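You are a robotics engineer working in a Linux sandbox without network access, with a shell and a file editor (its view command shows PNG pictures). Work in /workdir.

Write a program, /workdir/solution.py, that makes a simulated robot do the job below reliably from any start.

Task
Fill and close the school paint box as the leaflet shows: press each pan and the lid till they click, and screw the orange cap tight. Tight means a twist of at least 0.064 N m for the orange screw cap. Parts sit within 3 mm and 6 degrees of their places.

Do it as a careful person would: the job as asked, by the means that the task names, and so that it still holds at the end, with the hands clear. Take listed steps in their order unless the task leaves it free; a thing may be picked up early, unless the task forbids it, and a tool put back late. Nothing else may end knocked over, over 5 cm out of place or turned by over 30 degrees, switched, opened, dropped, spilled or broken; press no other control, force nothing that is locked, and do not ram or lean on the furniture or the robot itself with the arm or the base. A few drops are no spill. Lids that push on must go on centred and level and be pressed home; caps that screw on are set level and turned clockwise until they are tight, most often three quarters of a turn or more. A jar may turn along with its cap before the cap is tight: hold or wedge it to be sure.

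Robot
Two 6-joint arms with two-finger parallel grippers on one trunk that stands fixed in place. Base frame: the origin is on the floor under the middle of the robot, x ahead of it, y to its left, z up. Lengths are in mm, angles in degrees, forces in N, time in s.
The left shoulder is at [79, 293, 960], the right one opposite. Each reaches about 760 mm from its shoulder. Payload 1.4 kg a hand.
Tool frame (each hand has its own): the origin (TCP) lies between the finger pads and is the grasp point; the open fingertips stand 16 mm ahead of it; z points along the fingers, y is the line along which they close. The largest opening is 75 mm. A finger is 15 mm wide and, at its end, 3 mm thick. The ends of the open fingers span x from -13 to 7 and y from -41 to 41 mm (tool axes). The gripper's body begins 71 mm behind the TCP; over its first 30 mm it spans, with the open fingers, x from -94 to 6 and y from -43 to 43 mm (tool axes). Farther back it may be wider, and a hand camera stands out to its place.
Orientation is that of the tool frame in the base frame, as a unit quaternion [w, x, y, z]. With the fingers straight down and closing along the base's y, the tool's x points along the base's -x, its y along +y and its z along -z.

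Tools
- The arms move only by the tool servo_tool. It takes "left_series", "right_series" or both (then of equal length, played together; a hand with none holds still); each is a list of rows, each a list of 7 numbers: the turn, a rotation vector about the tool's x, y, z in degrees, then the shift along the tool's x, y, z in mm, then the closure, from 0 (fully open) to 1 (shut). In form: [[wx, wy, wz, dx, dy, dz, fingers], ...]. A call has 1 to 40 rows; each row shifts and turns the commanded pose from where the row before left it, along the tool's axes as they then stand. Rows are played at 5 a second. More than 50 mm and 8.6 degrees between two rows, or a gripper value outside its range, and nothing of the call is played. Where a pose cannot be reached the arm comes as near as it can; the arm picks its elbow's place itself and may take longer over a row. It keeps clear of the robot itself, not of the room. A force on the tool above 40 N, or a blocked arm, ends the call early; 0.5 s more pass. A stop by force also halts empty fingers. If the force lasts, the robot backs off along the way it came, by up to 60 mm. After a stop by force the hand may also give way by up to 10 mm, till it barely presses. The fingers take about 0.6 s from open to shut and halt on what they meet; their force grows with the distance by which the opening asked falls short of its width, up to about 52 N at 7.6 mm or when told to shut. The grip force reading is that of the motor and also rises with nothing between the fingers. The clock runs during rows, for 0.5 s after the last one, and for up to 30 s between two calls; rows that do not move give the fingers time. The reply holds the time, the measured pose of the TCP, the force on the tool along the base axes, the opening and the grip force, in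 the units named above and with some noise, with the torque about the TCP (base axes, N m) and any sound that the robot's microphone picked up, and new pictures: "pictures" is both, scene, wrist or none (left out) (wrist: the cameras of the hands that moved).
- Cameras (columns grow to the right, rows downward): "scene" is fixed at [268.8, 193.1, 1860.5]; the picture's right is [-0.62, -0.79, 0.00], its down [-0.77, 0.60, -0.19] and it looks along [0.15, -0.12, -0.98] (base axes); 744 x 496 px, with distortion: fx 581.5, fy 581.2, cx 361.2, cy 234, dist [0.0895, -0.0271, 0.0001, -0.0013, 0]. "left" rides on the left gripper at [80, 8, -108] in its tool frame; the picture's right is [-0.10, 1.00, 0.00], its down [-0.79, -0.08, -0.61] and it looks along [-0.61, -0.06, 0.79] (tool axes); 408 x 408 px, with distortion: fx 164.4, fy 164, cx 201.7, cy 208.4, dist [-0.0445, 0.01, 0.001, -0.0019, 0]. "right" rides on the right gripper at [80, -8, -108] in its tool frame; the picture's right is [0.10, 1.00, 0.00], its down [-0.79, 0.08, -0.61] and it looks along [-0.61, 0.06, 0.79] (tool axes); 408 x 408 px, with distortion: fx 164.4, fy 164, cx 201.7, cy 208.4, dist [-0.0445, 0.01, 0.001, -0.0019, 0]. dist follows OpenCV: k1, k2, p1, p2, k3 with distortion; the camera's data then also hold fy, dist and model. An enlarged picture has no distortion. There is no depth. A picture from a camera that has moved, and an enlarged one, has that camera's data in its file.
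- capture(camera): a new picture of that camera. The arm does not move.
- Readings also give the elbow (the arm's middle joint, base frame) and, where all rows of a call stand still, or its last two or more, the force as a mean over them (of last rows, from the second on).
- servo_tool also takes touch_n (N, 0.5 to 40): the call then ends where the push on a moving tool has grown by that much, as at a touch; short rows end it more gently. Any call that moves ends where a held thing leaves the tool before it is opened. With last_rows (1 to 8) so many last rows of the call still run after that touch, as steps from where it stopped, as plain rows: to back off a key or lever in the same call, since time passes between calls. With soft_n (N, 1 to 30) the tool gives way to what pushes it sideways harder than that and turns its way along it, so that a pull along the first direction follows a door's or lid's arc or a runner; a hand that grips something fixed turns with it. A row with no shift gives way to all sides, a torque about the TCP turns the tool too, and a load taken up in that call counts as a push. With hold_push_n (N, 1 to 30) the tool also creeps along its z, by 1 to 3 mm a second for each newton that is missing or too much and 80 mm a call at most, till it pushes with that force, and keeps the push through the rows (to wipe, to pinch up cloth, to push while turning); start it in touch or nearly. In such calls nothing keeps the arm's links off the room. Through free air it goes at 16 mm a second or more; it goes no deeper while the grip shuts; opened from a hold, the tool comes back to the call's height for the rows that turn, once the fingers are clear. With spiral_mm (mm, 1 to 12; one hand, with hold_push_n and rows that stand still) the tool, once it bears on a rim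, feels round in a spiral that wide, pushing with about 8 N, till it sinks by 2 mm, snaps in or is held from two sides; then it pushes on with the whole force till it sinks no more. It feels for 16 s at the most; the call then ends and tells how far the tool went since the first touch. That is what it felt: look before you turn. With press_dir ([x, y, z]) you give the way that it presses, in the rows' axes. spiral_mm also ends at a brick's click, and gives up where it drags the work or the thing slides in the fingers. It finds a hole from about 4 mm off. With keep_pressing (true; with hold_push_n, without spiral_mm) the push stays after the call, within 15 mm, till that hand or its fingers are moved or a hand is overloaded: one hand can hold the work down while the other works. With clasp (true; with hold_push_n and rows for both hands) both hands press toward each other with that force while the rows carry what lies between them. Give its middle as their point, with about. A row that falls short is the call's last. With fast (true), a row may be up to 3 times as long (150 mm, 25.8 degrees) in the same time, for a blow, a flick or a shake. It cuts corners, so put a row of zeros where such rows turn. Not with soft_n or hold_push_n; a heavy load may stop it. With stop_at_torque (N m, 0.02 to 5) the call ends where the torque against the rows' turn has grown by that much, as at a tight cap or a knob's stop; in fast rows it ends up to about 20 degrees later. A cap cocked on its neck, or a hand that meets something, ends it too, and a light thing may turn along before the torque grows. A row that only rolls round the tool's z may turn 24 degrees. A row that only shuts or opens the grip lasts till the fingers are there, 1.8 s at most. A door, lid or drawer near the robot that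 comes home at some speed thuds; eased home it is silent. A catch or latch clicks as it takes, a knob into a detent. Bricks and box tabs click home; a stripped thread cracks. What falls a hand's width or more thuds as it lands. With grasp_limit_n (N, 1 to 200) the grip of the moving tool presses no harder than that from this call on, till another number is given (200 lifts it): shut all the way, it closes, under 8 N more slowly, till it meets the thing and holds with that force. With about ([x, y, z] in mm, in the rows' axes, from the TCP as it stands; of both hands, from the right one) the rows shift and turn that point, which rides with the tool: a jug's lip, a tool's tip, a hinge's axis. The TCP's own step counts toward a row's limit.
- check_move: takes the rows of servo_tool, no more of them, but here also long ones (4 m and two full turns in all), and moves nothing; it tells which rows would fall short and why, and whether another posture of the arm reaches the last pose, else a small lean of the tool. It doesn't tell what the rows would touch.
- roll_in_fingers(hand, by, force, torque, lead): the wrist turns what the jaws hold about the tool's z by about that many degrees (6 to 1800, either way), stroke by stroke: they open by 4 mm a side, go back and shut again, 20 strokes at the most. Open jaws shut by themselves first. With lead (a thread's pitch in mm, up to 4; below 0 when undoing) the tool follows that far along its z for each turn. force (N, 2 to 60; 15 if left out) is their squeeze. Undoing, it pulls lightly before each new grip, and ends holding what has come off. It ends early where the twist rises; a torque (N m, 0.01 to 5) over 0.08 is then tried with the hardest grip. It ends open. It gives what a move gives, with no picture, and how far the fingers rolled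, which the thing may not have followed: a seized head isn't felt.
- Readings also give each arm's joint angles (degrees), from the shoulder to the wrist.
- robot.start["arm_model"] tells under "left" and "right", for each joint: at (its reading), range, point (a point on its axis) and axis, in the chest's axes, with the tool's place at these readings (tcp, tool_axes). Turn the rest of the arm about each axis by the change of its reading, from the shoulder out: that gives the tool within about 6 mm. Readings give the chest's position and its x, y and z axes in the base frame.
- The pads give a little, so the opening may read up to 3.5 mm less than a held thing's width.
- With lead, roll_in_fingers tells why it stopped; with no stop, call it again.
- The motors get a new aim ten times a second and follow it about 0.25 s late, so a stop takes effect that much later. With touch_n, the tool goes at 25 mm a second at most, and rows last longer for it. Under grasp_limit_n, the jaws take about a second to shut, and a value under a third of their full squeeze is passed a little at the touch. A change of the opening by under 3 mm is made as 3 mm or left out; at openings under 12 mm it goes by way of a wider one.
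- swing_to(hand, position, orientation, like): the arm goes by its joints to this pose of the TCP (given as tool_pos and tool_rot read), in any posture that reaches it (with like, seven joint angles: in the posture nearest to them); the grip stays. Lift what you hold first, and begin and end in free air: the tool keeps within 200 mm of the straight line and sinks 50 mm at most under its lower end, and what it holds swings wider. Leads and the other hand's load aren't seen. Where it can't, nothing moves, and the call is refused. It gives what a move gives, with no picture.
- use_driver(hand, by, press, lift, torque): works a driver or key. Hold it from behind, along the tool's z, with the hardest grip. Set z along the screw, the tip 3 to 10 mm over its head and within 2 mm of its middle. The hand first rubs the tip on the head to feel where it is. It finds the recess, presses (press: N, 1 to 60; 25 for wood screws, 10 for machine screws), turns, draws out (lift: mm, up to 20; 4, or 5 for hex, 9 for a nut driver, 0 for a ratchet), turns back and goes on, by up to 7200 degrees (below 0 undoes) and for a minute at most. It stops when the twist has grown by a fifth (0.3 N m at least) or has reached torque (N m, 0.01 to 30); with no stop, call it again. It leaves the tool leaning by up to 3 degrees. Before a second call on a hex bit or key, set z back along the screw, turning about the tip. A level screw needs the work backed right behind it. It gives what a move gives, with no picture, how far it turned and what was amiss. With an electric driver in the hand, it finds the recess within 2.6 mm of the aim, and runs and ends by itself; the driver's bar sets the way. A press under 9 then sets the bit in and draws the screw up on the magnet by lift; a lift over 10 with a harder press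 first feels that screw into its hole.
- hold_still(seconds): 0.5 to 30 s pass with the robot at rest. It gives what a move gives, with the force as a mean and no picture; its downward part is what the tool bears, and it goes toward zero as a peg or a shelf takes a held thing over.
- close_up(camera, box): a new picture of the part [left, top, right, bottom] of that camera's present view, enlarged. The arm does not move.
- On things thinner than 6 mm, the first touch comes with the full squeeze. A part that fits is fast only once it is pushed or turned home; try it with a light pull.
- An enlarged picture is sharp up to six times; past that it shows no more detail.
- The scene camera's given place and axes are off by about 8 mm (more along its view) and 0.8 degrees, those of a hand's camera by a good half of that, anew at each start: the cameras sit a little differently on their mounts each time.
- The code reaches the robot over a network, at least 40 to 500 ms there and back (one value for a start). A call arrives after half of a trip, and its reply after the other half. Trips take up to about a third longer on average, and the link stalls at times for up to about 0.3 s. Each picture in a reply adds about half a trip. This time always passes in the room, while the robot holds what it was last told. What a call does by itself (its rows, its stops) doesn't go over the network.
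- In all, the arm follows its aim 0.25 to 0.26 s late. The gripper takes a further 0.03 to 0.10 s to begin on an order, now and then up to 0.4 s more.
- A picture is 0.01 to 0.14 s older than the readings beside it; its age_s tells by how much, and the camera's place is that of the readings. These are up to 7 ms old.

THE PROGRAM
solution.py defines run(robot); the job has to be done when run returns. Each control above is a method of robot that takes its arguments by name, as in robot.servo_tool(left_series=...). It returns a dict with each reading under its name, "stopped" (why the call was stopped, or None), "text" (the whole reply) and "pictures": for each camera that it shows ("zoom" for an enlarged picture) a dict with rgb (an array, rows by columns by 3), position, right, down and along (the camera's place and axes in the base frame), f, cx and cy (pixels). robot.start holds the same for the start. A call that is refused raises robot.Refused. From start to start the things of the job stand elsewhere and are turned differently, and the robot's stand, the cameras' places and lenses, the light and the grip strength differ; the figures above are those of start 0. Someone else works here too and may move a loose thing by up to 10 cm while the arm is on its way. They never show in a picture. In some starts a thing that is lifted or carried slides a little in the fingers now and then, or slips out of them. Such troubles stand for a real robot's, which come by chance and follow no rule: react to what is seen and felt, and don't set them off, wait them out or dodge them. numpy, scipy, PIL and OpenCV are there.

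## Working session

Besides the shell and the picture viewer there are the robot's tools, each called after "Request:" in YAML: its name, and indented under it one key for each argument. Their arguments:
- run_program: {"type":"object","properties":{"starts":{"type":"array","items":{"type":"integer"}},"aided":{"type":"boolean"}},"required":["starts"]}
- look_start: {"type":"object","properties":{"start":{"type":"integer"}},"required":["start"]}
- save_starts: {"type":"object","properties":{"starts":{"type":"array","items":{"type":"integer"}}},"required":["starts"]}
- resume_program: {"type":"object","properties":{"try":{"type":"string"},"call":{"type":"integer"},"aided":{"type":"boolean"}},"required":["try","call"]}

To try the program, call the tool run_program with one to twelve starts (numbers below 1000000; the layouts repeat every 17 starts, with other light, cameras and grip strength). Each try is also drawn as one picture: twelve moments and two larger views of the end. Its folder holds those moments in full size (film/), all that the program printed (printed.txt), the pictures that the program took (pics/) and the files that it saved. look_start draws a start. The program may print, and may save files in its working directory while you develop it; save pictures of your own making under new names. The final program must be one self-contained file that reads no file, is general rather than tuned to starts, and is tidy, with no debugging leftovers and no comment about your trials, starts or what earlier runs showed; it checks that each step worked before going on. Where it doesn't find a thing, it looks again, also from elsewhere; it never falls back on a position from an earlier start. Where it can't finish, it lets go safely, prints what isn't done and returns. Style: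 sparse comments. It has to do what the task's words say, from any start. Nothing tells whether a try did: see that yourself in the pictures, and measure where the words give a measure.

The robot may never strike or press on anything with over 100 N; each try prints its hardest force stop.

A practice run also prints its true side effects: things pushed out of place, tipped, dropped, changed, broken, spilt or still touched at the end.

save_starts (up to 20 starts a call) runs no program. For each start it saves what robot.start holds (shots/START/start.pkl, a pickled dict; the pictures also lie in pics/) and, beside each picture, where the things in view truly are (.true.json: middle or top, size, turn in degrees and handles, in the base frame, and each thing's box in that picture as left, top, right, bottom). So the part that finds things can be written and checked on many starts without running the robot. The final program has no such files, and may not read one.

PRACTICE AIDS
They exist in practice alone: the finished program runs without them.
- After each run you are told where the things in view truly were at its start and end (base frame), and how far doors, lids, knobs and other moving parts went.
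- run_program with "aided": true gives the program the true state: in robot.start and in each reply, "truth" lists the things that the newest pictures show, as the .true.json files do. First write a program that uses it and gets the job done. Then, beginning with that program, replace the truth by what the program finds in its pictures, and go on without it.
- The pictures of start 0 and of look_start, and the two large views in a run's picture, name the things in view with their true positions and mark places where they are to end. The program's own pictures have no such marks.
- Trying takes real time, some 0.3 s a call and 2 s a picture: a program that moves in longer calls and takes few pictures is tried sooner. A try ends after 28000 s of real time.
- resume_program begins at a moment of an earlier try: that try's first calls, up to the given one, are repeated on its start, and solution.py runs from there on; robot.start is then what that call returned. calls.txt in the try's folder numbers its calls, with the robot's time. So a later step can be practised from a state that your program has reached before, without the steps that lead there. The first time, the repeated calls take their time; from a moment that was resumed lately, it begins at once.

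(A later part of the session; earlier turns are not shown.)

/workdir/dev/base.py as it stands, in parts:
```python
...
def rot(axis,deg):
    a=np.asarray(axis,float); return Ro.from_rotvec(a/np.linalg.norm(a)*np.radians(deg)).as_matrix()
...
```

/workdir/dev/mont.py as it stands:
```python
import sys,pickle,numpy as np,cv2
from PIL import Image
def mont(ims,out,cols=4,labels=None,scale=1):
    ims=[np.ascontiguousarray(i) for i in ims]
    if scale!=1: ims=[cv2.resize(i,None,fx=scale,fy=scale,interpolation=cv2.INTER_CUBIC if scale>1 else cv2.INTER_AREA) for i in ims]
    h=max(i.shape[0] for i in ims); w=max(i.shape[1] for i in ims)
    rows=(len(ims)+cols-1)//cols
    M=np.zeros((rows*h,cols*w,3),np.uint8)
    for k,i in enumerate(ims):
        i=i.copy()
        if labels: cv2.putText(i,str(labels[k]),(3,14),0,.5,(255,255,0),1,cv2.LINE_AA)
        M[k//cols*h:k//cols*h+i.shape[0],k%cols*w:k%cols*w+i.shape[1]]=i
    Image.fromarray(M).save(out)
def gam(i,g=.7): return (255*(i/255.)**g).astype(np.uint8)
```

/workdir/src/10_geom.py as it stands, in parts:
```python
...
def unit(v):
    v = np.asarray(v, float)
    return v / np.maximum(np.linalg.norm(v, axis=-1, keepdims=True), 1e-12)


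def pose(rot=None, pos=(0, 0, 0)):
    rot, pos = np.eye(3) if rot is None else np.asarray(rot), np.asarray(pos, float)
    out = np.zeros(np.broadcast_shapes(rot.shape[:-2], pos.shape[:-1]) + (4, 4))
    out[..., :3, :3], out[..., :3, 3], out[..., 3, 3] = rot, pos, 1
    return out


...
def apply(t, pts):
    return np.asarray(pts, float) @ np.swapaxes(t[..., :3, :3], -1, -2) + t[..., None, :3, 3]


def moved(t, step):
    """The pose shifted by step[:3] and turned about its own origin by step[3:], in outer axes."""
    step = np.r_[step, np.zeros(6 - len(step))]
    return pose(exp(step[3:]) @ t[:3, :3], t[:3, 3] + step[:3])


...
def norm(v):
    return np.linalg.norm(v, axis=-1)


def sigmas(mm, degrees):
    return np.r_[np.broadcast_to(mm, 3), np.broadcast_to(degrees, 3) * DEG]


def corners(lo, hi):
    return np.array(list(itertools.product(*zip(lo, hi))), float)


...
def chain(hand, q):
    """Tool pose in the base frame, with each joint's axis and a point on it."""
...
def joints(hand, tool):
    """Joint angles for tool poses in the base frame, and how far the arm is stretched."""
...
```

```bash
cd /workdir; cat > src/20_view.py <<'E'


# ---------------------------------------------------------------- pictures and edge fitting

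# Cross-sections of a finger in tool axes: z, least x, greatest x, thickness.
FINGER = np.array([[16, -5, 6, 2.5], [6, -15, 6, 4], [-12, -33, 6.5, 6.5], [-25, -50, 7, 11], [-57, -96, 7, 21]])


def finger_sections(opening):
    """Corner points of both fingers: side, section, corner, xyz."""
    return np.array([[corners((x0, side * opening / 2, z), (x1, side * (opening / 2 + thick), z))[::2]
                      for z, x0, x1, thick in FINGER] for side in (-1, 1)])


class View:
    """An undistorted picture, the pose of its camera and what is known to block the sight."""

    def __init__(self, pic, cam):
        self.rgb = cv2.GaussianBlur(pic["rgb"].astype(np.float32), (0, 0), 0.8)
        self.f, self.centre = pic["f"], np.array([pic["cx"], pic["cy"]])
        self.cam = cam
        self.clear = np.zeros(self.rgb.shape[:2], np.float32)
        self.clear[2:-2, 2:-2] = 1

    @property
    def eye(self):
        return self.cam[:3, 3]

    def pixels(self, pts):
        local = (np.asarray(pts, float) - self.eye) @ self.cam[:3, :3]
        depth = np.maximum(local[..., 2], 1.0)
        return local[..., :2] / depth[..., None] * self.f + self.centre, depth

    def rays(self, uv):
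        flat = (np.asarray(uv, float) - self.centre) / self.f
        return unit(np.concatenate([flat, np.ones_like(flat[..., :1])], -1) @ self.cam[:3, :3].T)

    def on_plane(self, uv, height):
        rays = self.rays(uv)
        return self.eye + rays * (height - self.eye[2]) / rays[..., 2:]

    @staticmethod
    def sample(image, uv):
        grid = np.clip(uv, -9, 9999).astype(np.float32).reshape(len(uv), -1, 2)
        return cv2.remap(image, grid, None, cv2.INTER_LINEAR).reshape(uv.shape[:-1] + image.shape[2:])

    def block(self, pts, margin):
        """Marks the convex hull of the points as hiding what lies behind it."""
        uv, depth = self.pixels(pts)
        hull = cv2.convexHull(np.clip(uv, -5000, 5000).round().astype(np.int32))
        cv2.fillConvexPoly(self.clear, hull, 0)
        cv2.polylines(self.clear, [hull], True, 0, int(min(2 * margin * self.f / depth.mean(), 60)) + 1)

    def block_fingers(self, tool, opening, margin=1.5):
        for finger in apply(tool, finger_sections(opening)):
            for a, b in zip(finger, finger[1:]):
                self.block(np.r_[a, b], margin)


class Edges:
    """Points on a model's edges, each with the edge's direction and the side that faces outward.

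    sign is 1 where the inner side is the brighter one, -1 where it is darker, 0 where any step counts.
    """

    def __init__(self, points, along, out, sign=0):
        self.points = np.asarray(points, float).reshape(-1, 3)
        self.along, self.out = (np.broadcast_to(v, self.points.shape) for v in (along, out))
        self.sign = np.broadcast_to(sign, len(self.points))

    def __len__(self):
        return len(self.points)

    def __getitem__(self, keep):
        return Edges(self.points[keep], self.along[keep], self.out[keep], self.sign[keep])

    def placed(self, t):
        return Edges(apply(t, self.points), self.along @ t[:3, :3].T, self.out @ t[:3, :3].T, self.sign)

    @staticmethod
    def join(parts):
        return Edges(*(np.concatenate([getattr(p, k) for p in parts]) for k in ("points", "along", "out", "sign")))

    @staticmethod
    def line(a, b, out, sign=0, step=3.0):
        a, b = np.asarray(a, float), np.asarray(b, float)
        n = max(1, round(norm(b - a) / step))
        return Edges(a + np.outer((np.arange(n) + 0.5) / n, b - a), unit(b - a), out, sign)

    @staticmethod
    def rectangle(centre, size, sign=0, step=3.0, trim=1.0):
        sides = [(s * d * size[i] / 2, e * (size[1 - i] / 2 - trim), s * d)
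                 for i, (d, e) in enumerate(((X, Y), (Y, X))) for s in (-1, 1)]
        return Edges.join([Edges.line(centre + mid - half, centre + mid + half, out, sign, step)
                           for mid, half, out in sides])


def hidden(eye, points, blocks):
    """Which points lie behind any of the blocks, given as (pose, half size)."""
    out = np.zeros(len(points), bool)
    for place, half in blocks:
        start = (eye - place[:3, 3]) @ place[:3, :3]
        way = (points - eye) @ place[:3, :3] + 1e-9
        a, b = (-half - start) / way, (half - start) / way
        enter, leave = np.minimum(a, b).max(1), np.maximum(a, b).min(1)
        out |= (enter < leave) & (enter < 1) & (leave > 0)
    return out


def find_steps(view, edges, reach):
    """Looks across each edge for the best step in the picture, within reach (mm).

    Returns the edges in sight, their normals in the picture, the steps' pixels and their strength.
    """
    uv, depth = view.pixels(edges.points)
    keep = (view.sample(view.clear, uv) > 0.99) & (depth > 20) if len(edges) else np.zeros(0, bool)
    edges, uv, depth = edges[keep], uv[keep], depth[keep]
    if not len(edges):
        return edges, uv, uv, depth
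    run = view.pixels(edges.points + 0.1 * edges.along)[0] - uv
    normal = unit(run) @ [[0, 1], [-1, 0]]
    normal *= np.sign(((view.pixels(edges.points + 0.1 * edges.out)[0] - uv) * normal).sum(1))[:, None]
    pitch = np.maximum(reach * view.f / depth, 2.5) / 12
    spots = uv[:, None] + (pitch[:, None] * np.arange(-12, 13))[..., None] * normal[:, None]
    half = np.maximum(pitch, 1.0)[:, None, None] * normal[:, None]
    slope = sum(view.sample(view.rgb, spots + k * run[:, None] - half) -
                view.sample(view.rgb, spots + k * run[:, None] + half) for k in (-7, 0, 7)) / 3
    sign = edges.sign[:, None]
    strength = np.where(sign == 0, norm(slope) / 1.5, sign * slope[..., :2].mean(-1))
    strength *= np.minimum(view.sample(view.clear, spots - 2 * half), view.sample(view.clear, spots + 2 * half)) > 0.99
    peak = (strength[:, 1:-1] >= strength[:, :-2]) & (strength[:, 1:-1] > strength[:, 2:])
    best = np.argmax(peak * strength[:, 1:-1] * np.exp(-np.linspace(-1, 1, 23) ** 2), 1) + 1
    rows = np.arange(len(best))
    a, b, c = (strength[rows, best + k] for k in (-1, 0, 1))
    offset = best - 12 + np.clip(0.5 * (c - a) / np.maximum(2 * b - a - c, 1e-6), -0.5, 0.5)
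    return edges, normal, uv + (offset * pitch)[:, None] * normal, np.maximum(b, 0) * peak[rows, best - 1]


class Fit:
    """A model's pose found from its edges in some views, held near a prior pose.

    model(view, pose) gives the edges in sight, in the model's own frame. info is the pictures'
    information matrix and share the part of the edges that was found where the pose puts it.
    """

    def __init__(self, model, views, start, spread, reaches, prior=None):
        self.pose = start
        prior = start if prior is None else prior
        hold = np.diag(spread ** -2.0) if np.ndim(spread) == 1 else np.linalg.inv(spread)
        for reach in reaches:
            found = [find_steps(v, model(v, self.pose).placed(self.pose), reach) for v in views]
            local = [apply(inv(self.pose), f[0].points) for f in found]
            self.count = sum(len(p) for p in local)
            strength = np.concatenate([f[3] for f in found])
            trust = strength ** 2 / (strength ** 2 + 5.0 ** 2)
            for tolerance in (0.6 * reach, 0.35 * reach, 0.25 * reach):
                miss, slopes, noise = (np.concatenate(x) for x in zip(*map(self.linearise, views, local, found)))
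                weight = trust / (1 + (miss / np.maximum(tolerance, noise)) ** 2) ** 2
                self.info = slopes.T * (weight / noise ** 2 / 8) @ slopes
                pull = slopes.T @ (weight / noise ** 2 / 8 * miss) + hold @ gap(self.pose, prior)
                self.pose = moved(self.pose, np.linalg.solve(self.info + hold, pull))
        self.support = float((trust / (1 + (miss / (2 * noise)) ** 4)).sum())
        self.share = self.support / max(self.count, 1)
        self.spread = np.linalg.inv(self.info + hold)

    def linearise(self, view, local, found):
        _, normal, target, _ = found
        points = apply(self.pose, local)
        uv, depth = view.pixels(points)
        lean = -((uv - view.centre) * normal).sum(1) / view.f
        push = np.c_[normal, lean] @ view.cam[:3, :3].T
        slopes = np.c_[push, np.cross(points - self.pose[:3, 3], push)]
        return ((target - uv) * normal).sum(1) * depth / view.f, slopes, np.hypot(0.12, 0.5 * depth / view.f)
E
cat > src/30_box.py <<'E'


# ---------------------------------------------------------------- the box

PAN_ROWS, PAN_COLUMNS = (42.0, -14.0), 96.0 - 28 * np.arange(6)
PAN_SLOT = (33.0, 23.0)
FRAMES = {"well": ((39.0, -88.0, 13.2), (35.3, 35.3)),
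          "dabber": ((-8.8, -88.0, 10.0), (28.0, 38.0)),
          "eraser": ((-50.8, -88.0, 9.3), (20.0, 42.0))}
BRUSH_LINE = -52.8
POSTS = [((BRUSH_LINE, y, 20.0), (16.0, 3.0)) for y in (107.6, -51.5)] + \
        [((BRUSH_LINE + side * 6.6, y, 19.4), (2.9, 6.0)) for y in (58.0, -2.0) for side in (-1, 1)]


def box_tops():
    """The top faces of the white frames, as (centre, size, 1 for a face or -1 for a hole in it)."""
    tops = [((x, 26.0, 10.0), (39.0, 173.0), 1) for x in PAN_ROWS]
    tops += [((x, y, 10.0), PAN_SLOT, -1) for x in PAN_ROWS for y in PAN_COLUMNS]
    for centre, size in FRAMES.values():
        tops += [(centre, np.add(size, 4), 1), (centre, size, -1)]
    return [(np.array(c), np.array(s), k) for c, s, k in tops + [(c, s, 1) for c, s in POSTS]]


BOX_EDGES = Edges.join([Edges.rectangle(c, s, k, 4.0, 0.5) for c, s, k in box_tops()])
E
cat > dev/lib.py <<'E'
import pickle,glob,sys,time,os
sys.path.insert(0,'/workdir/dev')
from mont import *
exec(compile(''.join(open(f).read() for f in sorted(glob.glob('/workdir/src/[0-9]*.py'))),'/workdir/dev/_all.py','exec'))
open('/workdir/dev/_all.py','w').write(''.join(open(f).read() for f in sorted(glob.glob('/workdir/src/[0-9]*.py'))))
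np.set_printoptions(precision=2,suppress=True,linewidth=200)
def rtool(r,h):
    q=r[h+'_tool_rot']; return pose(Rotation.from_quat([*q[1:],q[0]]).as_matrix(),r[h+'_tool_pos'])
def pcam(p):
    return pose(Rotation.from_matrix(np.array([p['right'],p['down'],p['along']]).T).as_matrix(),p['position'])
def load(p): return pickle.load(open(p,'rb'))
def draw(view,edges,scale=2,col=(255,0,0),im=None,g=.7):
    if im is None:
        im=gam(view.rgb.clip(0,255),g); im[view.clear<.5]=(im[view.clear<.5]*.7+[0,30,0]).astype('u1')
        im=cv2.resize(im,None,fx=scale,fy=scale,interpolation=cv2.INTER_CUBIC)
    if edges is not None:
      pts=edges.points if hasattr(edges,'points') else edges
      for u in view.pixels(pts)[0]:
        if abs(u).max()<5000: cv2.circle(im,tuple((((u+.5)*scale-.5)*16).round().astype(int).tolist()),16,col,-1,cv2.LINE_AA,4)
    return im
def dg(s): return np.r_[s[:3],s[3:]/DEG]
E
cat > dev/c1.py <<'E'
from lib import *
def top_view(view,lo,hi,z,res):
    gx,gy=np.meshgrid(np.arange(lo[0],hi[0],res),np.arange(lo[1],hi[1],res),indexing='ij')
    uv,d=view.pixels(np.stack([gx,gy,0*gx+z],-1))
    return view.sample(view.rgb,uv),(view.sample(view.clear,uv)>.99)&(d>20)
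def blueness(rgb): return (rgb[...,2]-rgb[...,0])/(rgb[...,2]+rgb[...,0]+8)
def template(res,yaw):
    gx,gy=np.meshgrid(np.arange(-90,90,res),np.arange(-134,134,res),indexing='ij')
    p=np.stack([gx,gy],-1)@rot(Z,yaw*DEG)[:2,:2]
    t=(abs(p)<[75,120]).all(-1).astype('f4')
    for c,s,k in box_tops(): t[(abs(p-c[:2])<s/2+k*1.0).all(-1)]=k<0
    return cv2.GaussianBlur(t,(0,0),2/res)
def coarse(view,R=60,res=2.):
    rgb,ok=top_view(view,(-90-R,-134-R),(90+R,134+R),9,res)
    b=np.clip(blueness(rgb),0,.5); b=(b-b[ok].mean())*ok
    b=cv2.GaussianBlur(b.astype('f4'),(0,0),1); out=[]
    for yaw in range(-9,10,3):
        t=template(res,yaw); t=t-cv2.GaussianBlur(t,(0,0),12/res)*.7; 
        m=cv2.matchTemplate(b,t-t.mean(),cv2.TM_CCORR)
        i=np.unravel_index(m.argmax(),m.shape); out.append((m.max(),yaw,np.array(i)*res-R))
    out.sort(key=lambda o:-o[0]); return [pose(rot(Z,o[1]*DEG),[*o[2],0]) for o in out[:3]]
model=lambda v,T: BOX_EDGES
if __name__=='__main__':
  for st in (16,13,9):
    L=load(f'runs/007_start{st}/log.pkl'); O=L[-1]['O']; res=[]; t0=time.time()
    for i,l in enumerate(L[:-1]):
        if l['tag']=='tips': continue
        sh=pose(None,-O); v=View(l['pic'],sh@pcam(l['pic'])); tool=sh@rtool(l['r'],l['h'])
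        v.block_fingers(tool,75,5)
        f=max((Fit(model,[v],T,sigmas(20,6),(8,6,4,2,1,1)) for T in coarse(v)),key=lambda f:f.support)
        res.append(dict(i=i,h=l['h'],tag=l['tag'],T=f.pose,info=f.info,share=f.share,n=f.count,cam=v.cam,tool=rtool(l['r'],l['h']),cmd=pose(l['cmd'][1],l['cmd'][0]),O=O))
    print(st,time.time()-t0,np.array([r['share'] for r in res]))
    pickle.dump(res,open(f'/tmp/cal{st}.pkl','wb'))
E
cd /workdir; PYTHONPATH=dev python dev/c1.py
```

```text
Traceback (most recent call last):
  File "/workdir/dev/c1.py", line 1, in <module>
    from lib import *
  File "/workdir/dev/lib.py", line 3, in <module>
    from mont import *
  File "/workdir/dev/mont.py", line 1, in <module>
    import sys,pickle,numpy as np,cv2
ModuleNotFoundError: No module named 'cv2'
```

```bash
cd /workdir; python dev/c1.py
```

```text
16 28.29367685317993 [0.98 0.98 0.99 0.99 0.98 0.96 0.98 0.97 0.97 0.97 0.97 0.99 0.97 0.98 0.96 0.99 0.99 0.99 0.99 0.99 0.99 0.99 0.99 0.66 0.98 0.98 0.93 0.98 0.98 0.98 0.98 0.98 0.98 0.96 0.99 0.99 0.98 0.96 0.97
 0.96 0.96 0.97 0.96 0.96 0.98 0.98 0.99 0.98 0.24 0.97 0.97 0.97 0.97 0.97 0.97 0.98 0.94 0.98 0.98 0.98 0.99 0.99 0.99 0.99 0.99 0.99 0.97 0.93 0.95 0.97 0.96 0.95 0.96 0.96 0.96 0.95 0.96 0.54
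 0.95 0.96 0.95 0.94 0.94 0.94 0.95 0.93 0.94 0.94 0.91 0.95 0.86 0.98 0.98 0.98 0.98 0.98 0.98 0.98 0.98 0.98 0.97 0.98 0.97 0.97 0.98 0.97 0.98 0.97 0.98 0.98 0.92 0.95 0.97 0.92 0.97 0.97 0.97
 0.97 0.97 0.97 0.96 0.95 0.93 0.98 0.98 0.96 0.93 0.94 0.94 0.94 0.93 0.93]
13 29.267175674438477 [0.95 0.95 0.87 0.93 0.9  0.96 0.96 0.96 0.96 0.96 0.96 0.36 0.3  0.84 0.95 0.25 0.28 0.28 0.28 0.29 0.29 0.29 0.95 0.94 0.31 0.93 0.93 0.91 0.92 0.92 0.92 0.91 0.91 0.95 0.96 0.95 0.98 0.93 0.29
 0.3  0.3  0.29 0.3  0.29 0.88 0.88 0.97 0.23 0.27 0.9  0.89 0.89 0.9  0.9  0.9  0.95 0.3  0.93 0.23 0.28 0.89 0.89 0.89 0.9  0.9  0.9  0.57 0.24 0.97 0.66 0.37 0.54 0.4  0.55 0.56 0.53 0.65 0.53
 0.97 0.36 0.6  0.95 0.51 0.51 0.51 0.49 0.51 0.49 0.25 0.29 0.71 0.24 0.5  0.96 0.97 0.96 0.96 0.95 0.96 0.35 0.93 0.88 0.95 0.38 0.97 0.96 0.96 0.96 0.97 0.96 0.22 0.58 0.5  0.21 0.27 0.33 0.33
 0.33 0.34 0.2  0.21 0.94 0.96 0.91 0.32 0.35 0.57 0.58 0.57 0.58 0.56 0.58]
9 27.14518141746521 [0.95 0.94 0.95 0.86 0.95 0.26 0.24 0.3  0.29 0.25 0.3  0.95 0.93 0.94 0.96 0.95 0.27 0.27 0.26 0.27 0.27 0.28 0.96 0.32 0.97 0.24 0.93 0.96 0.97 0.97 0.97 0.97 0.96 0.95 0.91 0.94 0.95 0.98 0.96
 0.96 0.96 0.96 0.96 0.96 0.99 0.91 0.92 0.92 0.96 0.92 0.92 0.92 0.92 0.92 0.92 0.95 0.94 0.88 0.97 0.94 0.42 0.37 0.37 0.34 0.36 0.33 0.98 0.36 0.98 0.99 0.98 0.9  0.71 0.92 0.93 0.93 0.92 0.99
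 0.97 0.97 0.98 0.98 0.42 0.36 0.4  0.36 0.37 0.43 0.97 0.99 0.99 0.4  0.98 0.98 0.98 0.98 0.98 0.99 0.98 0.98 0.46 0.99 0.98 0.99 0.98 0.98 0.98 0.98 0.98 0.98 0.97 0.98 0.65 0.99 0.95 0.37 0.97
 0.37 0.37 0.37 0.37 0.94 0.98 0.32 0.29 0.4  0.98 0.98 0.97 0.97 0.98 0.97]
```

```bash
cd /workdir; cat > dev/c2.py <<'E'
from lib import *
MOUNT={h:pose(Rotation.from_matrix([[-.0977*s,-.7867,-.6096],[.9952,-.0772*s,-.0597*s],[0,-.6125,.7904]]).as_matrix(),[79.8,7.85*s,-108.1]) for h,s in SIDE.items()}
for st in (16,13,9):
  R=load(f'/tmp/cal{st}.pkl')
  for h in HANDS:
    G=[r for r in R if r['h']==h and r['share']>.8 and r['tag']=='box']
    E=np.array([dg(gap(r['cam'],inv(r['T'])@r['cam'])) for r in G])
    print(st,h,len(G),'mean',E.mean(0),'std',E.std(0),'meas',np.median([dg(np.sqrt(np.diag(np.linalg.inv(r['info'])))) for r in G],0))
    def design(r,kinds):
        q=joints(h,r['tool'])[0]; t,ax,pt=chain(h,q); c=pose(None,r['O'])@r['cam']
        J=np.c_[np.cross(ax,c[:3,3]-pt),ax].T
        cols=[]
        if 'j' in kinds: cols.append(J*3*DEG)
        if 'm' in kinds:
            M=np.zeros((6,6));M[:3,:3]=c[:3,:3]*5;M[3:,3:]=c[:3,:3]*.6*DEG; cols.append(M)
        if 'b' in kinds:
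            B=np.eye(6); B[:3,3:]=np.cross(np.eye(3),r['cam'][:3,3]).T; cols.append(B*sigmas(8,(.3,.3,.3)))
        if 'g' in kinds:
            com=[(pt[1]+pt[2])/2,(pt[2]+pt[3])/2,pt[4],t[:3,3]-t[:3,2]*100-t[:3,0]*40]; ms=[1,.8,.4,.7]; first=[1,2,3,5]
            tau=np.array([sum(m*np.cross(c_-pt[j],[0,0,-.00981])@ax[j] for m,c_,f in zip(ms,com,first) if f>=j) for j in range(6)])
            cols.append(J*tau*np.array([0,.5,.5,2,2,2])*DEG)
        if 's' in kinds: cols.append(J*(q-[0,.6,1.3,1,0,0])*.02)
        if 'c' in kinds: cols.append(J*np.sin(q)*.02); cols.append(J*np.cos(q)*.02)
        if 'd' in kinds: cols.append(J*np.sin(2*q)*.01); cols.append(J*np.cos(2*q)*.01)
        if 'e' in kinds:
            qc=joints(h,r['cmd'])[0]; cols.append(J*(qc-q)*.5)
        if 'l' in kinds:
            for j in range(1,5): cols.append(np.r_[np.eye(3),np.zeros((3,3))]@(rot(Z,q[0])@rot(Y,q[1:min(j,4)].sum()))*2)
        return np.concatenate(cols,1),J
    for kinds in ('jmb','jmbg','jmbs','jmbe','jmbl','jmbgs','jmbgc','jmbgcd','jmbgcde'):
        A=np.array([design(r,kinds)[0] for r in G]); y=E*[1,1,1,DEG,DEG,DEG]; w=1/sigmas(.6,.15)
        Aw=(A*w[:,None]); yw=y*w; H=np.einsum('nij,nik->jk',Aw,Aw)+np.eye(A.shape[2]); b=np.einsum('nij,ni->j',Aw,yw)
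        x=np.linalg.solve(H,b)
        loo=np.array([y[i]-A[i]@np.linalg.solve(H-Aw[i].T@Aw[i],b-Aw[i].T@yw[i]) for i in range(len(G))])
        print('  ',kinds.ljust(8),'loo',dg(loo.std(0)), x[:6]*3 if kinds=='jmb' else x[18:24] if len(kinds)==4 else '')
E
python dev/c2.py
```

```text
16 left 34 mean [ 1.57  2.56 -2.36  1.04  0.61  0.95] std [1.81 2.74 1.5  0.3  0.38 0.17] meas [0.14 0.09 0.23 0.13 0.16 0.07]
   jmb      loo [0.53 0.68 0.4  0.11 0.14 0.13] [-0.14  0.17  1.07  0.04  0.74 -0.89]
   jmbg     loo [0.47 0.62 0.34 0.07 0.09 0.13] [0.   0.11 0.13 0.29 0.66 0.  ]
   jmbs     loo [0.44 0.64 0.32 0.07 0.09 0.12] [-0.31  0.13 -0.14 -0.45 -0.43 -0.04]
   jmbe     loo [0.53 0.58 0.41 0.11 0.13 0.11] [-0.84  0.   -0.04  0.15 -0.34 -0.09]
   jmbl     loo [0.47 0.64 0.35 0.11 0.14 0.13] [-0.13  0.04  0.05 -0.01  0.04  0.08]
   jmbgs    loo [0.43 0.62 0.32 0.07 0.09 0.12] 
   jmbgc    loo [0.42 0.64 0.33 0.07 0.09 0.12] 
   jmbgcd   loo [0.42 0.64 0.31 0.07 0.09 0.12] 
   jmbgcde  loo [0.39 0.56 0.32 0.07 0.08 0.11] 
16 right 35 mean [-8.29  3.14  2.8  -0.71 -2.47  2.45] std [2.12 2.22 1.67 0.37 0.33 0.35] meas [0.26 0.12 0.26 0.11 0.14 0.09]
   jmb      loo [0.76 0.61 0.46 0.14 0.14 0.1 ] [ 0.48  0.01  0.16 -1.72 -1.5  -2.27]
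   jmbg     loo [0.73 0.55 0.44 0.08 0.08 0.1 ] [ 0.    0.13 -0.09  0.3   0.51  0.  ]
   jmbs     loo [0.7  0.6  0.45 0.09 0.08 0.1 ] [-0.11  0.12 -0.24 -0.49 -0.38  0.  ]
   jmbe     loo [0.67 0.58 0.46 0.14 0.12 0.09] [-0.83 -0.09 -0.18 -0.01 -0.44 -0.05]
   jmbl     loo [0.74 0.56 0.46 0.14 0.13 0.1 ] [-0.79 -0.13 -0.08  0.   -0.13  0.22]
   jmbgs    loo [0.72 0.57 0.45 0.08 0.08 0.1 ] 
   jmbgc    loo [0.7  0.6  0.44 0.08 0.08 0.11] 
   jmbgcd   loo [0.7  0.61 0.45 0.08 0.08 0.12] 
   jmbgcde  loo [0.6  0.53 0.45 0.08 0.07 0.11] 
13 left 25 mean [14.06  9.23 -0.25  0.84  1.58 -3.58] std [5.02 6.9  1.74 0.95 0.93 0.21] meas [0.25 0.22 0.27 0.12 0.16 0.1 ]
   jmb      loo [0.55 0.79 0.5  0.1  0.11 0.12] [ 0.73  0.17  0.2   2.12 -2.08  3.98]
   jmbg     loo [0.51 0.74 0.45 0.08 0.07 0.13] [ 0.    0.12 -0.    0.27  0.41  0.  ]
   jmbs     loo [0.54 0.7  0.48 0.09 0.07 0.13] [-0.24 -0.13 -0.3  -0.36 -0.27 -0.04]
   jmbe     loo [0.39 0.68 0.47 0.1  0.1  0.11] [-1.26  0.08  0.22  0.42 -0.33 -0.01]
   jmbl     loo [0.61 0.67 0.51 0.11 0.1  0.13] [-0.64 -0.2   0.08  0.   -0.2  -0.38]
   jmbgs    loo [0.5  0.69 0.48 0.09 0.06 0.13] 
   jmbgc    loo [0.56 0.7  0.49 0.09 0.06 0.13] 
   jmbgcd   loo [0.59 0.71 0.5  0.09 0.07 0.14] 
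   jmbgcde  loo [0.44 0.64 0.48 0.09 0.07 0.11] 
13 right 11 mean [-13.92   5.72   8.38   1.68  -5.18   1.38] std [2.9  5.25 5.18 0.88 0.74 0.21] meas [0.21 0.16 0.32 0.13 0.16 0.08]
   jmb      loo [1.   0.81 1.68 0.12 0.25 0.17] [ 0.01 -0.16 -0.88 -4.27 -0.13 -1.47]
   jmbg     loo [1.   0.75 1.99 0.15 0.26 0.16] [ 0.   -0.11  0.72  0.39 -0.39 -0.  ]
   jmbs     loo [0.85 0.75 2.03 0.12 0.22 0.18] [-0.15 -0.75 -0.62 -1.42  0.12  0.04]
   jmbe     loo [0.93 0.58 1.86 0.14 0.3  0.15] [-1.31  0.22 -0.07 -0.25  0.01 -0.1 ]
   jmbl     loo [0.93 0.64 1.93 0.14 0.23 0.16] [ 0.44  0.35  0.08  0.05  0.35 -0.99]
   jmbgs    loo [0.94 0.77 2.02 0.13 0.23 0.17] 
   jmbgc    loo [0.92 0.72 2.12 0.13 0.26 0.15] 
   jmbgcd   loo [1.01 0.7  2.18 0.15 0.27 0.17] 
   jmbgcde  loo [0.9  0.54 2.25 0.13 0.26 0.14] 
9 left 31 mean [ 0.9   3.35 -0.35 -0.33  1.54  2.24] std [2.67 1.73 1.03 0.48 0.62 0.26] meas [0.26 0.17 0.26 0.11 0.15 0.1 ]
   jmb      loo [0.53 0.7  0.4  0.11 0.1  0.09] [ 0.45  0.46  0.57  0.71 -0.82 -2.17]
   jmbg     loo [0.54 0.61 0.36 0.09 0.07 0.09] [0.   0.12 0.2  0.16 0.35 0.  ]
   jmbs     loo [0.44 0.66 0.36 0.09 0.09 0.08] [-0.32  0.12 -0.14 -0.24 -0.25 -0.01]
   jmbe     loo [0.45 0.48 0.36 0.11 0.1  0.08] [-1.26 -0.03 -0.17 -0.05 -0.38 -0.21]
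   jmbl     loo [0.47 0.66 0.38 0.11 0.11 0.09] [-0.83  0.16  0.13  0.02  0.16  0.04]
   jmbgs    loo [0.46 0.63 0.32 0.09 0.07 0.08] 
   jmbgc    loo [0.47 0.62 0.33 0.09 0.08 0.08] 
   jmbgcd   loo [0.47 0.63 0.34 0.09 0.08 0.09] 
   jmbgcde  loo [0.43 0.45 0.31 0.09 0.08 0.08] 
9 right 27 mean [ 6.15 -7.5   1.63 -0.52  2.32 -0.77] std [1.49 2.1  1.42 0.52 0.53 0.28] meas [0.23 0.12 0.22 0.1  0.15 0.08]
   jmb      loo [0.55 0.79 0.43 0.12 0.16 0.11] [-0.34  0.34  0.42  2.    0.66  0.68]
   jmbg     loo [0.48 0.71 0.33 0.08 0.08 0.1 ] [ 0.    0.14 -0.14  0.34  0.42 -0.  ]
   jmbs     loo [0.5  0.7  0.34 0.09 0.09 0.11] [-0.09  0.11 -0.26 -0.52 -0.31 -0.02]
   jmbe     loo [0.45 0.6  0.45 0.11 0.18 0.08] [-1.33 -0.07 -0.17 -0.12 -0.35 -0.11]
   jmbl     loo [0.49 0.72 0.36 0.12 0.16 0.1 ] [-0.64  0.14 -0.02  0.01  0.14  0.09]
   jmbgs    loo [0.47 0.72 0.34 0.08 0.08 0.1 ] 
   jmbgc    loo [0.5  0.73 0.33 0.08 0.06 0.11] 
   jmbgcd   loo [0.49 0.74 0.32 0.08 0.06 0.11] 
   jmbgcde  loo [0.34 0.48 0.31 0.09 0.07 0.08] 
```

```bash
cd /workdir; cat > dev/c3.py <<'E'
from lib import *
from c1 import coarse,model
L=load('runs/004_start5/log.pkl'); O=np.array([425.5,90,752]); sh=pose(None,-O)
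for off in (-.5,0,.5):
  D=[]
  for g in range(10,60,5):
    vs=[View(L[i]['pic'],sh@pcam(L[i]['pic'])) for i in range(g,g+5)]
    for v in vs: v.block_fingers(sh@rtool(L[g]['r'],'left'),75,5); v.centre=v.centre+off
    f=max((Fit(model,[vs[1]],T,sigmas(20,6),(8,6,4,2,1,1)) for T in coarse(vs[1])),key=lambda f:f.support)
    a=Fit(model,vs[2:],f.pose,sigmas(20,6),(2,1,1))
    if a.share<.8: continue
    for v in vs[:2]:
        e,n,t,s=find_steps(v,BOX_EDGES.placed(a.pose),1.); d=((t-v.pixels(e.points)[0])*n).sum(1); k=(s>10)&(abs(d)<1.5)
        D.append(np.linalg.lstsq(np.c_[n[k],np.ones(k.sum())],d[k],rcond=None)[0])
  print(off,np.mean(D[0::2],0),np.mean(D[1::2],0),len(D))
ims=[]
for st in (16,13,9):
    L=load(f'runs/007_start{st}/log.pkl')
    for l in L:
        if l['tag']=='tips':
            v=View(l['pic'],inv(rtool(l['r'],l['h']))@pcam(l['pic'])); print(v.cam[:3,3],v.f,v.centre,l['r'][l['h']+'_gripper_width'])
            ims.append(draw(v,finger_sections(75).reshape(-1,3),1.3,g=.5))
mont(ims,'pics/a.png',3)
E
python dev/c3.py
```

```text
-0.5 [ 0.15 -0.08 -0.04] [ 0.04 -0.02 -0.02] 20
0 [-0.19 -0.39 -0.03] [-0.18 -0.25 -0.03] 20
0.5 [-0.49 -0.6  -0.02] [-0.4  -0.47 -0.02] 20
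[  79.93    7.98 -107.51] 531.4 [195.5 232.1] 75.2
[  79.6   -7.6 -108.7] 531.4 [195.5 232.1] 75.2
[  79.83    7.77 -107.31] 531.4 [195.5 232.1] 75.0
[  79.81   -7.58 -108.96] 531.4 [195.5 232.1] 75.0
[  80.03    7.88 -107.61] 531.4 [195.5 232.1] 75.0
[  79.92   -7.88 -108.57] 531.4 [195.5 232.1] 75.0
```

View /workdir/pics/a.png

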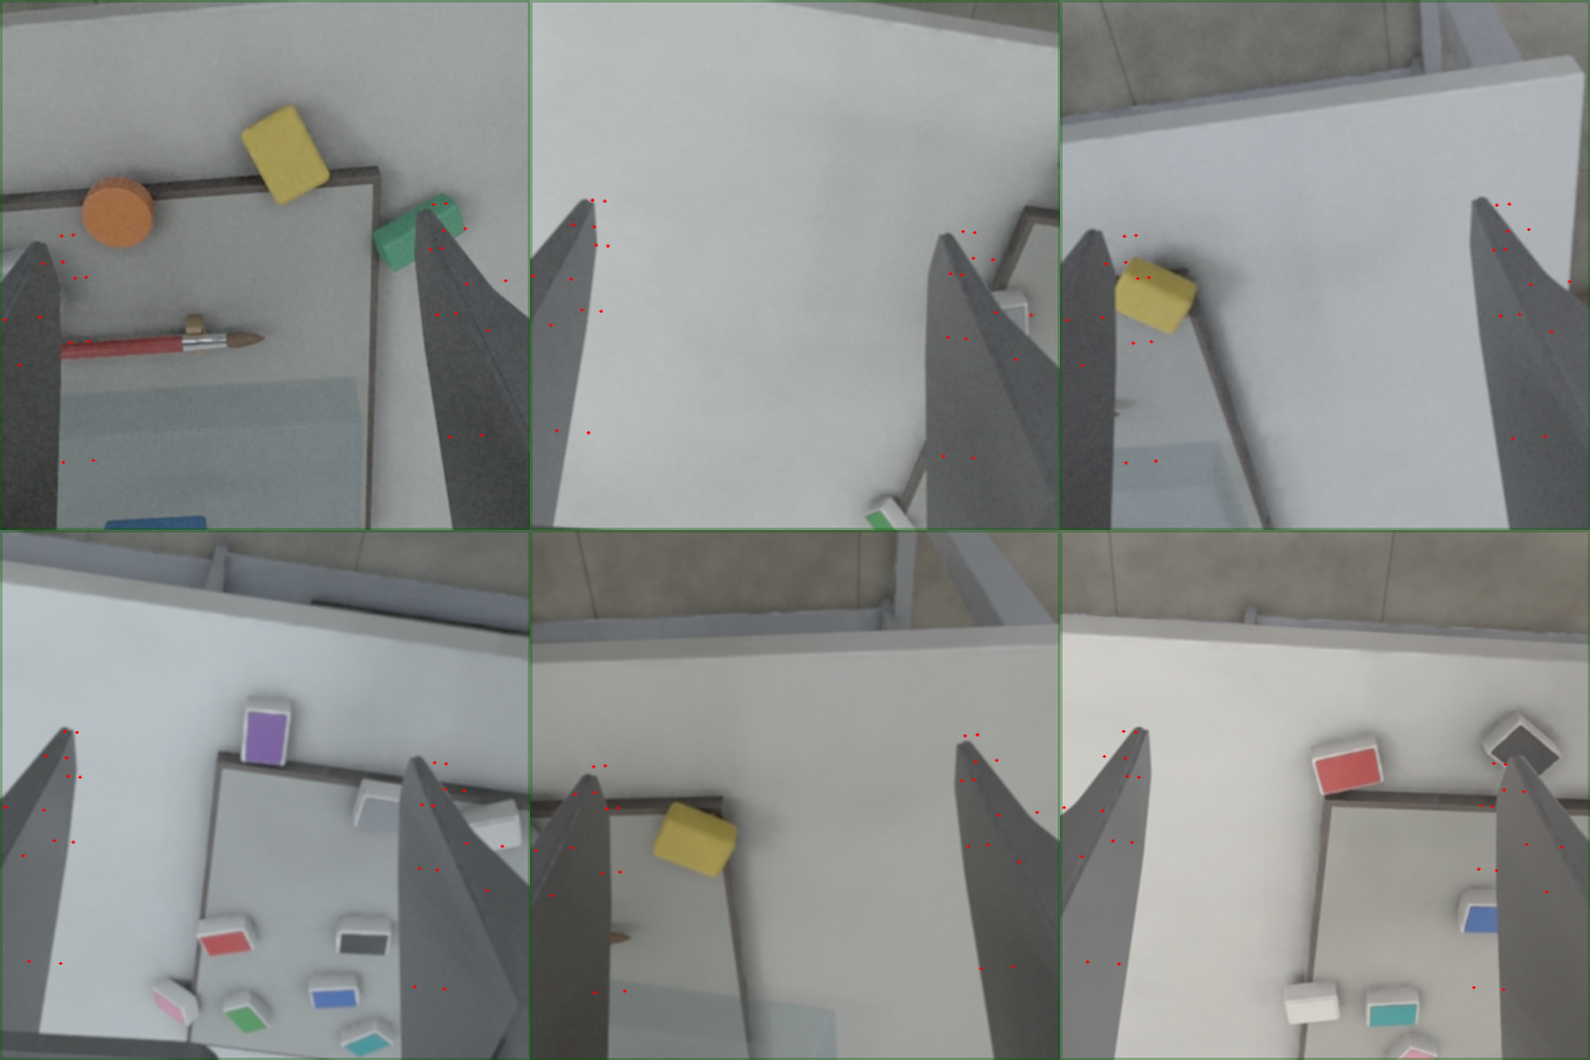

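```bash
cd /workdir; python - <<'E'
import re
s=open('src/20_view.py').read()
s=s.replace('np.array([pic["cx"], pic["cy"]])','np.array([pic["cx"], pic["cy"]]) - 0.5')
open('src/20_view.py','w').write(s)
E
cat > src/15_calib.py <<'E'


# ---------------------------------------------------------------- self-calibration

class Calibration:
    """Where an arm's tool and camera truly are in the box's frame, learnt from what the camera sees.

    The unknowns are the box's pose, the joints' offsets, their sag and the camera's seat.
    """

    SPREAD = np.r_[sigmas((30, 30, 15), (0.3, 0.3, 2)), np.multiply((0.7, 0.7, 0.7, 3, 3, 3), DEG),
                   np.multiply((0, 0.05, 0.05, 0.1, 0.1, 0), DEG / 100) + 1e-9, sigmas(4, 0.6)]
    SAG = np.multiply((0, 0.0, 0.0, 0.4, 0.6, 0), DEG / 100)
    PLAY = sigmas(0.5, 0.1)

    def __init__(self, hand, box, seat):
        self.hand, self.box, self.seat = hand, box, seat
        self.values, self.spread = np.zeros(24), np.diag(self.SPREAD ** 2)
        self.sightings, self.seat_info = [], np.zeros((6, 6))
        self.seat_sum = np.zeros(6)

    def slack(self, q, values):
        tool, axes, points = chain(self.hand, q)
        weight = apply(tool, [[-40.0, 0, -100]])
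        lever = (np.cross(weight - points, -Z) * axes).sum(-1)
        return values[6:12] + (self.SAG + values[12:18]) * lever

    def tool(self, q, values=None):
        values = self.values if values is None else values
        return inv(moved(self.box, values[:6])) @ chain(self.hand, q + self.slack(q, values))[0]

    def mount(self, values=None):
        return moved(self.seat, (self.values if values is None else values)[18:])

    def camera(self, q, values=None):
        return self.tool(q, values) @ self.mount(values)

    def joints(self, tool):
        """The joint readings at which the tool truly has this pose, and the arm's stretch."""
        q, stretch = joints(self.hand, moved(self.box, self.values[:6]) @ tool)
        return q - self.slack(q, self.values), stretch

    def slopes(self, q):
        here = self.camera(q)
        return np.stack([gap(here, self.camera(q, self.values + 1e-5 * e)) / 1e-5 for e in np.eye(24)], -1)

    def doubt(self, q):
        """Covariance of the camera's pose at these joint readings."""
        slopes = self.slopes(q)
        return slopes @ self.spread @ slopes.T + np.diag(self.PLAY ** 2)

    def add_camera(self, q, camera, info):
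        self.sightings.append((q, camera, np.linalg.solve(np.eye(6) + info * self.PLAY ** 2, info)))
        self.solve()

    def add_mount(self, mount, info):
        self.seat_info = self.seat_info + info
        self.seat_sum = self.seat_sum + info @ gap(self.seat, mount)
        self.solve()

    def solve(self):
        for _ in range(2 if len(self.sightings) < 8 else 1):
            info, pull = np.diag(self.SPREAD ** -2.0), -self.values / self.SPREAD ** 2
            info[18:, 18:] += self.seat_info
            pull[18:] += self.seat_sum - self.seat_info @ self.values[18:]
            if self.sightings:
                q, seen, trust = map(np.array, zip(*self.sightings))
                slopes, miss = self.slopes(q), gap(self.camera(q), seen)
                if len(q) > 4:
                    trust = trust / (1 + np.einsum("ni,nij,nj->n", miss, trust, miss) / 30)[:, None, None]
                info += np.einsum("nia,nij,njb->ab", slopes, trust, slopes, optimize=True)
                pull += np.einsum("nia,nij,nj->a", slopes, trust, miss)
            scale = np.outer(self.SPREAD, self.SPREAD)
            self.spread = np.linalg.inv(info * scale) * scale
            self.values = self.values + self.spread @ pull


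def carry_over(frm, to):
    """Turns a small step of a rigid thing, given at one point, into its step at another point."""
    out = np.eye(6)
    out[:3, 3:] = np.cross(np.eye(3), to - frm).T
    return out
E
cat > dev/c4.py <<'E'
from lib import *
from c1 import coarse,model
def track(cal,q,v,first):
    B=carry_over(v.eye,np.zeros(3)); S=B@cal.doubt(q)@B.T
    sd=np.sqrt(np.diag(S)[:3].sum())
    if sd>6: f=max((Fit(model,[v],T,S*4,(10,8,6,4,2,1,1),np.eye(4)) for T in coarse(v)),key=lambda f:f.support)
    else: f=Fit(model,[v],np.eye(4),S*4,(8,6,4,2,1,1) if sd>2.5 else (4,2,1,1))
    cam=inv(f.pose)@v.cam; A=carry_over(v.eye,f.pose[:3,3])
    return f,cam,A.T@f.info@A,sd
if __name__=='__main__':
 out={}
 for st in (16,13,9):
  L=load(f'runs/007_start{st}/log.pkl'); O=L[-1]['O']
  for h in HANDS:
    G=[l for l in L[:-1] if l['h']==h]; seat=inv(rtool(G[0]['r'],h))@pcam(G[0]['pic'])
    cal=Calibration(h,pose(None,O),seat); t0=time.time(); log_=[]; rec=[]
    for l in G[1:]:
        q=joints(h,rtool(l['r'],h))[0]; v=View(l['pic'],cal.camera(q)); v.block_fingers(v.cam@inv(cal.mount()),75,5)
        f,cam,info,sd=track(cal,q,v,0); log_.append((f.share,sd,norm(f.pose[:3,3])))
        if f.share>.8:
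            rec.append(dict(q=q,qc=joints(h,pose(l['cmd'][1],l['cmd'][0]))[0],cam=cam,info=info,tag=l['tag'],pic=l['pic']))
            if l['tag']=='box': cal.add_camera(q,cam,info)
    log_=np.array(log_); print(st,h,round(time.time()-t0,1),'bad',np.where(log_[:,0]<.8)[0],'sd',log_[:8,1],'err',log_[:8,2],np.median(log_[8:,2]).round(2))
    v=cal.values; print('    box',dg(v[:6]),'dq',v[6:12]/DEG,'sag',(cal.SAG+v[12:18])/DEG*100,'mount',dg(v[18:]),dg(np.sqrt(np.diag(cal.spread))[18:]))
    out[st,h]=(cal.values,seat,O,rec,G[0]['pic'])
 pickle.dump(out,open('/tmp/calib.pkl','wb'))
E
python dev/c4.py
```

```text
16 left 4.4 bad [] sd [54.3  13.18  3.72  2.05  1.71  1.4   1.25  1.24] err [6.12 9.24 2.87 2.07 1.55 2.02 0.1  1.02] 1.04
    box [-6.27  1.51 -6.8   0.03  0.57  0.23] dq [-0.02 -0.24  0.89  0.32  0.71 -0.9 ] sag [0.   0.12 0.02 0.39 0.65 0.  ] mount [-1.92  3.78  4.14  0.07  0.09 -0.23] [0.25 1.2  0.53 0.04 0.04 0.56]
16 right 3.9 bad [] sd [55.74  4.52  4.18  1.89  1.58  1.54  1.38  1.39] err [11.8   2.65  2.52  2.27  1.    0.88  1.29  0.53] 1.13
    box [ 7.1  -5.1  -6.93 -0.05  0.41 -0.3 ] dq [ 0.08  0.11  0.26 -1.92 -1.42 -2.3 ] sag [0.   0.08 0.01 0.42 0.66 0.  ] mount [ 3.96  2.84 -4.96 -0.12 -0.22 -0.24] [0.26 1.26 0.56 0.05 0.05 0.56]
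13 left 4.2 bad [] sd [55.09  3.46  3.77  7.87  2.04  1.95  1.33  1.33] err [ 2.46  3.24  2.98 12.05  1.61  1.19  2.44  1.52] 1.07
    box [-13.75  -4.83  -7.62  -0.09   0.63  -0.42] dq [ 0.12  0.19  0.47  1.68 -2.13  3.98] sag [0.   0.07 0.   0.39 0.62 0.  ] mount [-3.78  4.66  3.66 -0.21  0.22 -0.08] [0.32 1.19 0.59 0.05 0.04 0.56]
13 right 4.9 bad [ 0  1 37 58] sd [54.3  53.61 54.08  9.76  4.59  1.71  1.34  1.34] err [20.53 25.71 21.44 10.18  3.29  3.24  0.75  0.86] 1.17
    box [22.18 -1.66 -8.4  -0.02  0.38  0.09] dq [ 0.05 -0.1  -0.39 -5.29 -0.34 -1.44] sag [ 0.    0.13  0.01  0.41  0.6  -0.  ] mount [ 4.17  2.12 -8.38 -0.07  0.14 -0.17] [0.29 1.26 0.6  0.05 0.05 0.56]
9 left 4.8 bad [19 20 21] sd [55.3  13.    2.51  3.11  1.64  2.1   1.47  1.46] err [15.84  4.54  1.68  3.22  0.72  0.76  1.81  0.27] 0.9
    box [-10.52  -4.28  -8.14  -0.04   0.87  -0.24] dq [ 0.08  0.03  0.69  0.68 -0.89 -2.21] sag [0.   0.11 0.02 0.38 0.62 0.  ] mount [ 0.68  1.21  0.98  0.11  0.09 -0.15] [0.28 1.23 0.57 0.04 0.04 0.56]
9 right 4.8 bad [] sd [54.53  7.96  4.63  2.06  1.67  1.79  1.57  1.56] err [14.61  3.85  2.4   3.14  1.04  1.81  1.55  0.85] 1.19
    box [-14.27   3.02  -4.36   0.11   0.64   0.15] dq [-0.07  0.09  0.4   2.2   0.75  0.68] sag [ 0.    0.08 -0.    0.38  0.64 -0.  ] mount [-1.22 -3.9  -0.08 -0.49 -0.26  0.22] [0.27 1.21 0.49 0.04 0.04 0.56]
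```

```bash
cd /workdir; cat > dev/c5.py <<'E'
from lib import *
from scipy.optimize import least_squares
D=load('/tmp/calib.pkl'); keys=list(D)
data=[]
for k in keys:
    vals,seat,O,rec,_=D[k]
    q=np.array([r['q'] for r in rec]); qc=np.array([r['qc'] for r in rec]); cam=np.array([r['cam'] for r in rec]); info=np.array([r['info'] for r in rec])
    W=np.array([np.linalg.cholesky(np.linalg.inv(np.linalg.inv(i)+np.diag(sigmas(.4,.07)**2))).T for i in info])
    data.append((k[1],seat,O,q,qc,cam,W,np.array([r['tag']=='box' for r in rec])))
def feats(h,q,qc,kind):
    tool,axes,points=chain(h,q); w=apply(tool,[[-40.,0,-100]]); lever=(np.cross(w-points,-Z)*axes).sum(-1)/100*DEG
    E=np.eye(6); F=[lever[:,j,None]*E[j] for j in (1,2,3,4,5)]
    if 'u' in kind: F+=[np.sin(q[:,1,None])*E[1]*DEG, np.sin(q[:,1,None]+q[:,2,None]-ELBOW_BEND)*E[1]*DEG,np.sin(q[:,1,None]+q[:,2,None]-ELBOW_BEND)*E[2]*DEG]
    if 'o' in kind: F+=[E[j]*DEG+0*q for j in (1,2,3)]
    if 'e' in kind: F+=[(qc-q)*E[j] for j in range(6)]
    if 'd' in kind:
        d=np.tanh((q-np.roll(q,1,0))/(.1*DEG)); F+=[d*E[j]*DEG for j in range(6)]
    return np.array(F)
for kind in ('','u','o','e','d','ud'):
    Fs=[feats(d[0],d[3],d[4],kind) for d in data]; nf=len(Fs[0])
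    def res(x,raw=False):
        out=[];R=[]
        for i,((h,seat,O,q,qc,cam,W,_),F) in enumerate(zip(data,Fs)):
            y=x[nf+2+15*i:][:15]
            c=inv(pose(None,O+[y[12],y[13],x[nf]+y[14]]))@chain(h,q+y[:6]*DEG+np.tensordot(x[:nf],F,1))[0]@moved(seat,y[6:12]*sigmas(1,1))
            c[:,:3,3]*=1+x[nf+1]/100
            g=gap(c,cam); R.append(g); out+=[np.einsum('nij,nj->ni',W,g).ravel(),y/[1,1,1,3,3,3,4,4,4,.5,.5,.5,1,1,.5]]
        return np.concatenate(R) if raw else np.concatenate(out+[x[:nf+2]*.05])
    o=least_squares(res,np.zeros(nf+2+90),loss='soft_l1',max_nfev=12); g=res(o.x,True)
    print(kind.ljust(3),round(o.cost),dg(np.median(abs(g),0)*1.48),'coef',o.x[:nf],'z,scale',o.x[nf:nf+2])
    if kind=='ud': print(o.x[nf+2:].reshape(6,15))
E
python dev/c5.py
```

```text
    3690 [1.08 1.66 1.59 0.2  0.19 0.16] coef [ 0.06  0.    0.62  0.64 -0.  ] z,scale [-0.86 -0.32]
u   3945 [1.06 1.71 1.49 0.2  0.21 0.19] coef [ 0.17 -0.06  0.62  0.55 -0.   -0.16 -0.61  0.07] z,scale [-0.73 -0.32]
o   2901 [1.03 1.41 1.06 0.18 0.13 0.16] coef [ 0.07  0.19  0.4   0.66 -0.   -0.55 -0.3   0.22] z,scale [-0.39 -0.29]
e   4070 [0.91 1.86 1.72 0.2  0.21 0.13] coef [ 0.06  0.01  0.67  0.65 -0.   -0.31 -0.03 -0.01  0.01  0.07  0.05] z,scale [-0.84 -0.14]
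d   9882 [6.31 3.32 3.21 0.39 1.44 0.24] coef [-0.03 -0.01  0.55 -0.05 -0.   -0.06 -0.   -0.04 -0.04 -0.04  0.01] z,scale [-0.24 -0.02]
ud  4440 [1.01 1.7  1.64 0.23 0.19 0.16] coef [ 0.19 -0.04  0.55  0.36 -0.   -0.23 -0.57  0.06 -0.08 -0.01  0.   -0.   -0.03 -0.01] z,scale [-0.66 -0.25]
[[-0.04  0.41 -0.12  0.63  0.9   0.62 -1.77  0.89  0.82  0.09  0.06 -1.52 -1.03  0.32 -0.02]
 [ 1.18 -1.25  0.82 -1.24 -1.61 -0.65  2.88  0.09 -0.83  0.   -0.13 -1.19  1.38  0.46  0.19]
 [ 1.09  1.67 -1.79  2.36 -1.4   5.84 -2.69  2.62  0.8   0.58 -0.78 -0.21 -2.2   0.08 -0.5 ]
 [ 1.1  -3.69  1.63 -2.3   0.05  0.48  3.38  0.46 -0.96  0.24  0.38 -0.91  2.53  0.74  0.39]
 [ 0.83  0.38 -0.22  0.94 -0.54 -0.94  0.21 -0.03 -0.44  0.23  0.02 -0.8  -0.55 -0.08 -0.19]
 [-0.97  0.99 -1.25  2.49  0.45 -1.21 -1.74 -1.06  0.14 -0.61 -0.19  1.28 -1.81 -0.35 -0.47]]
```

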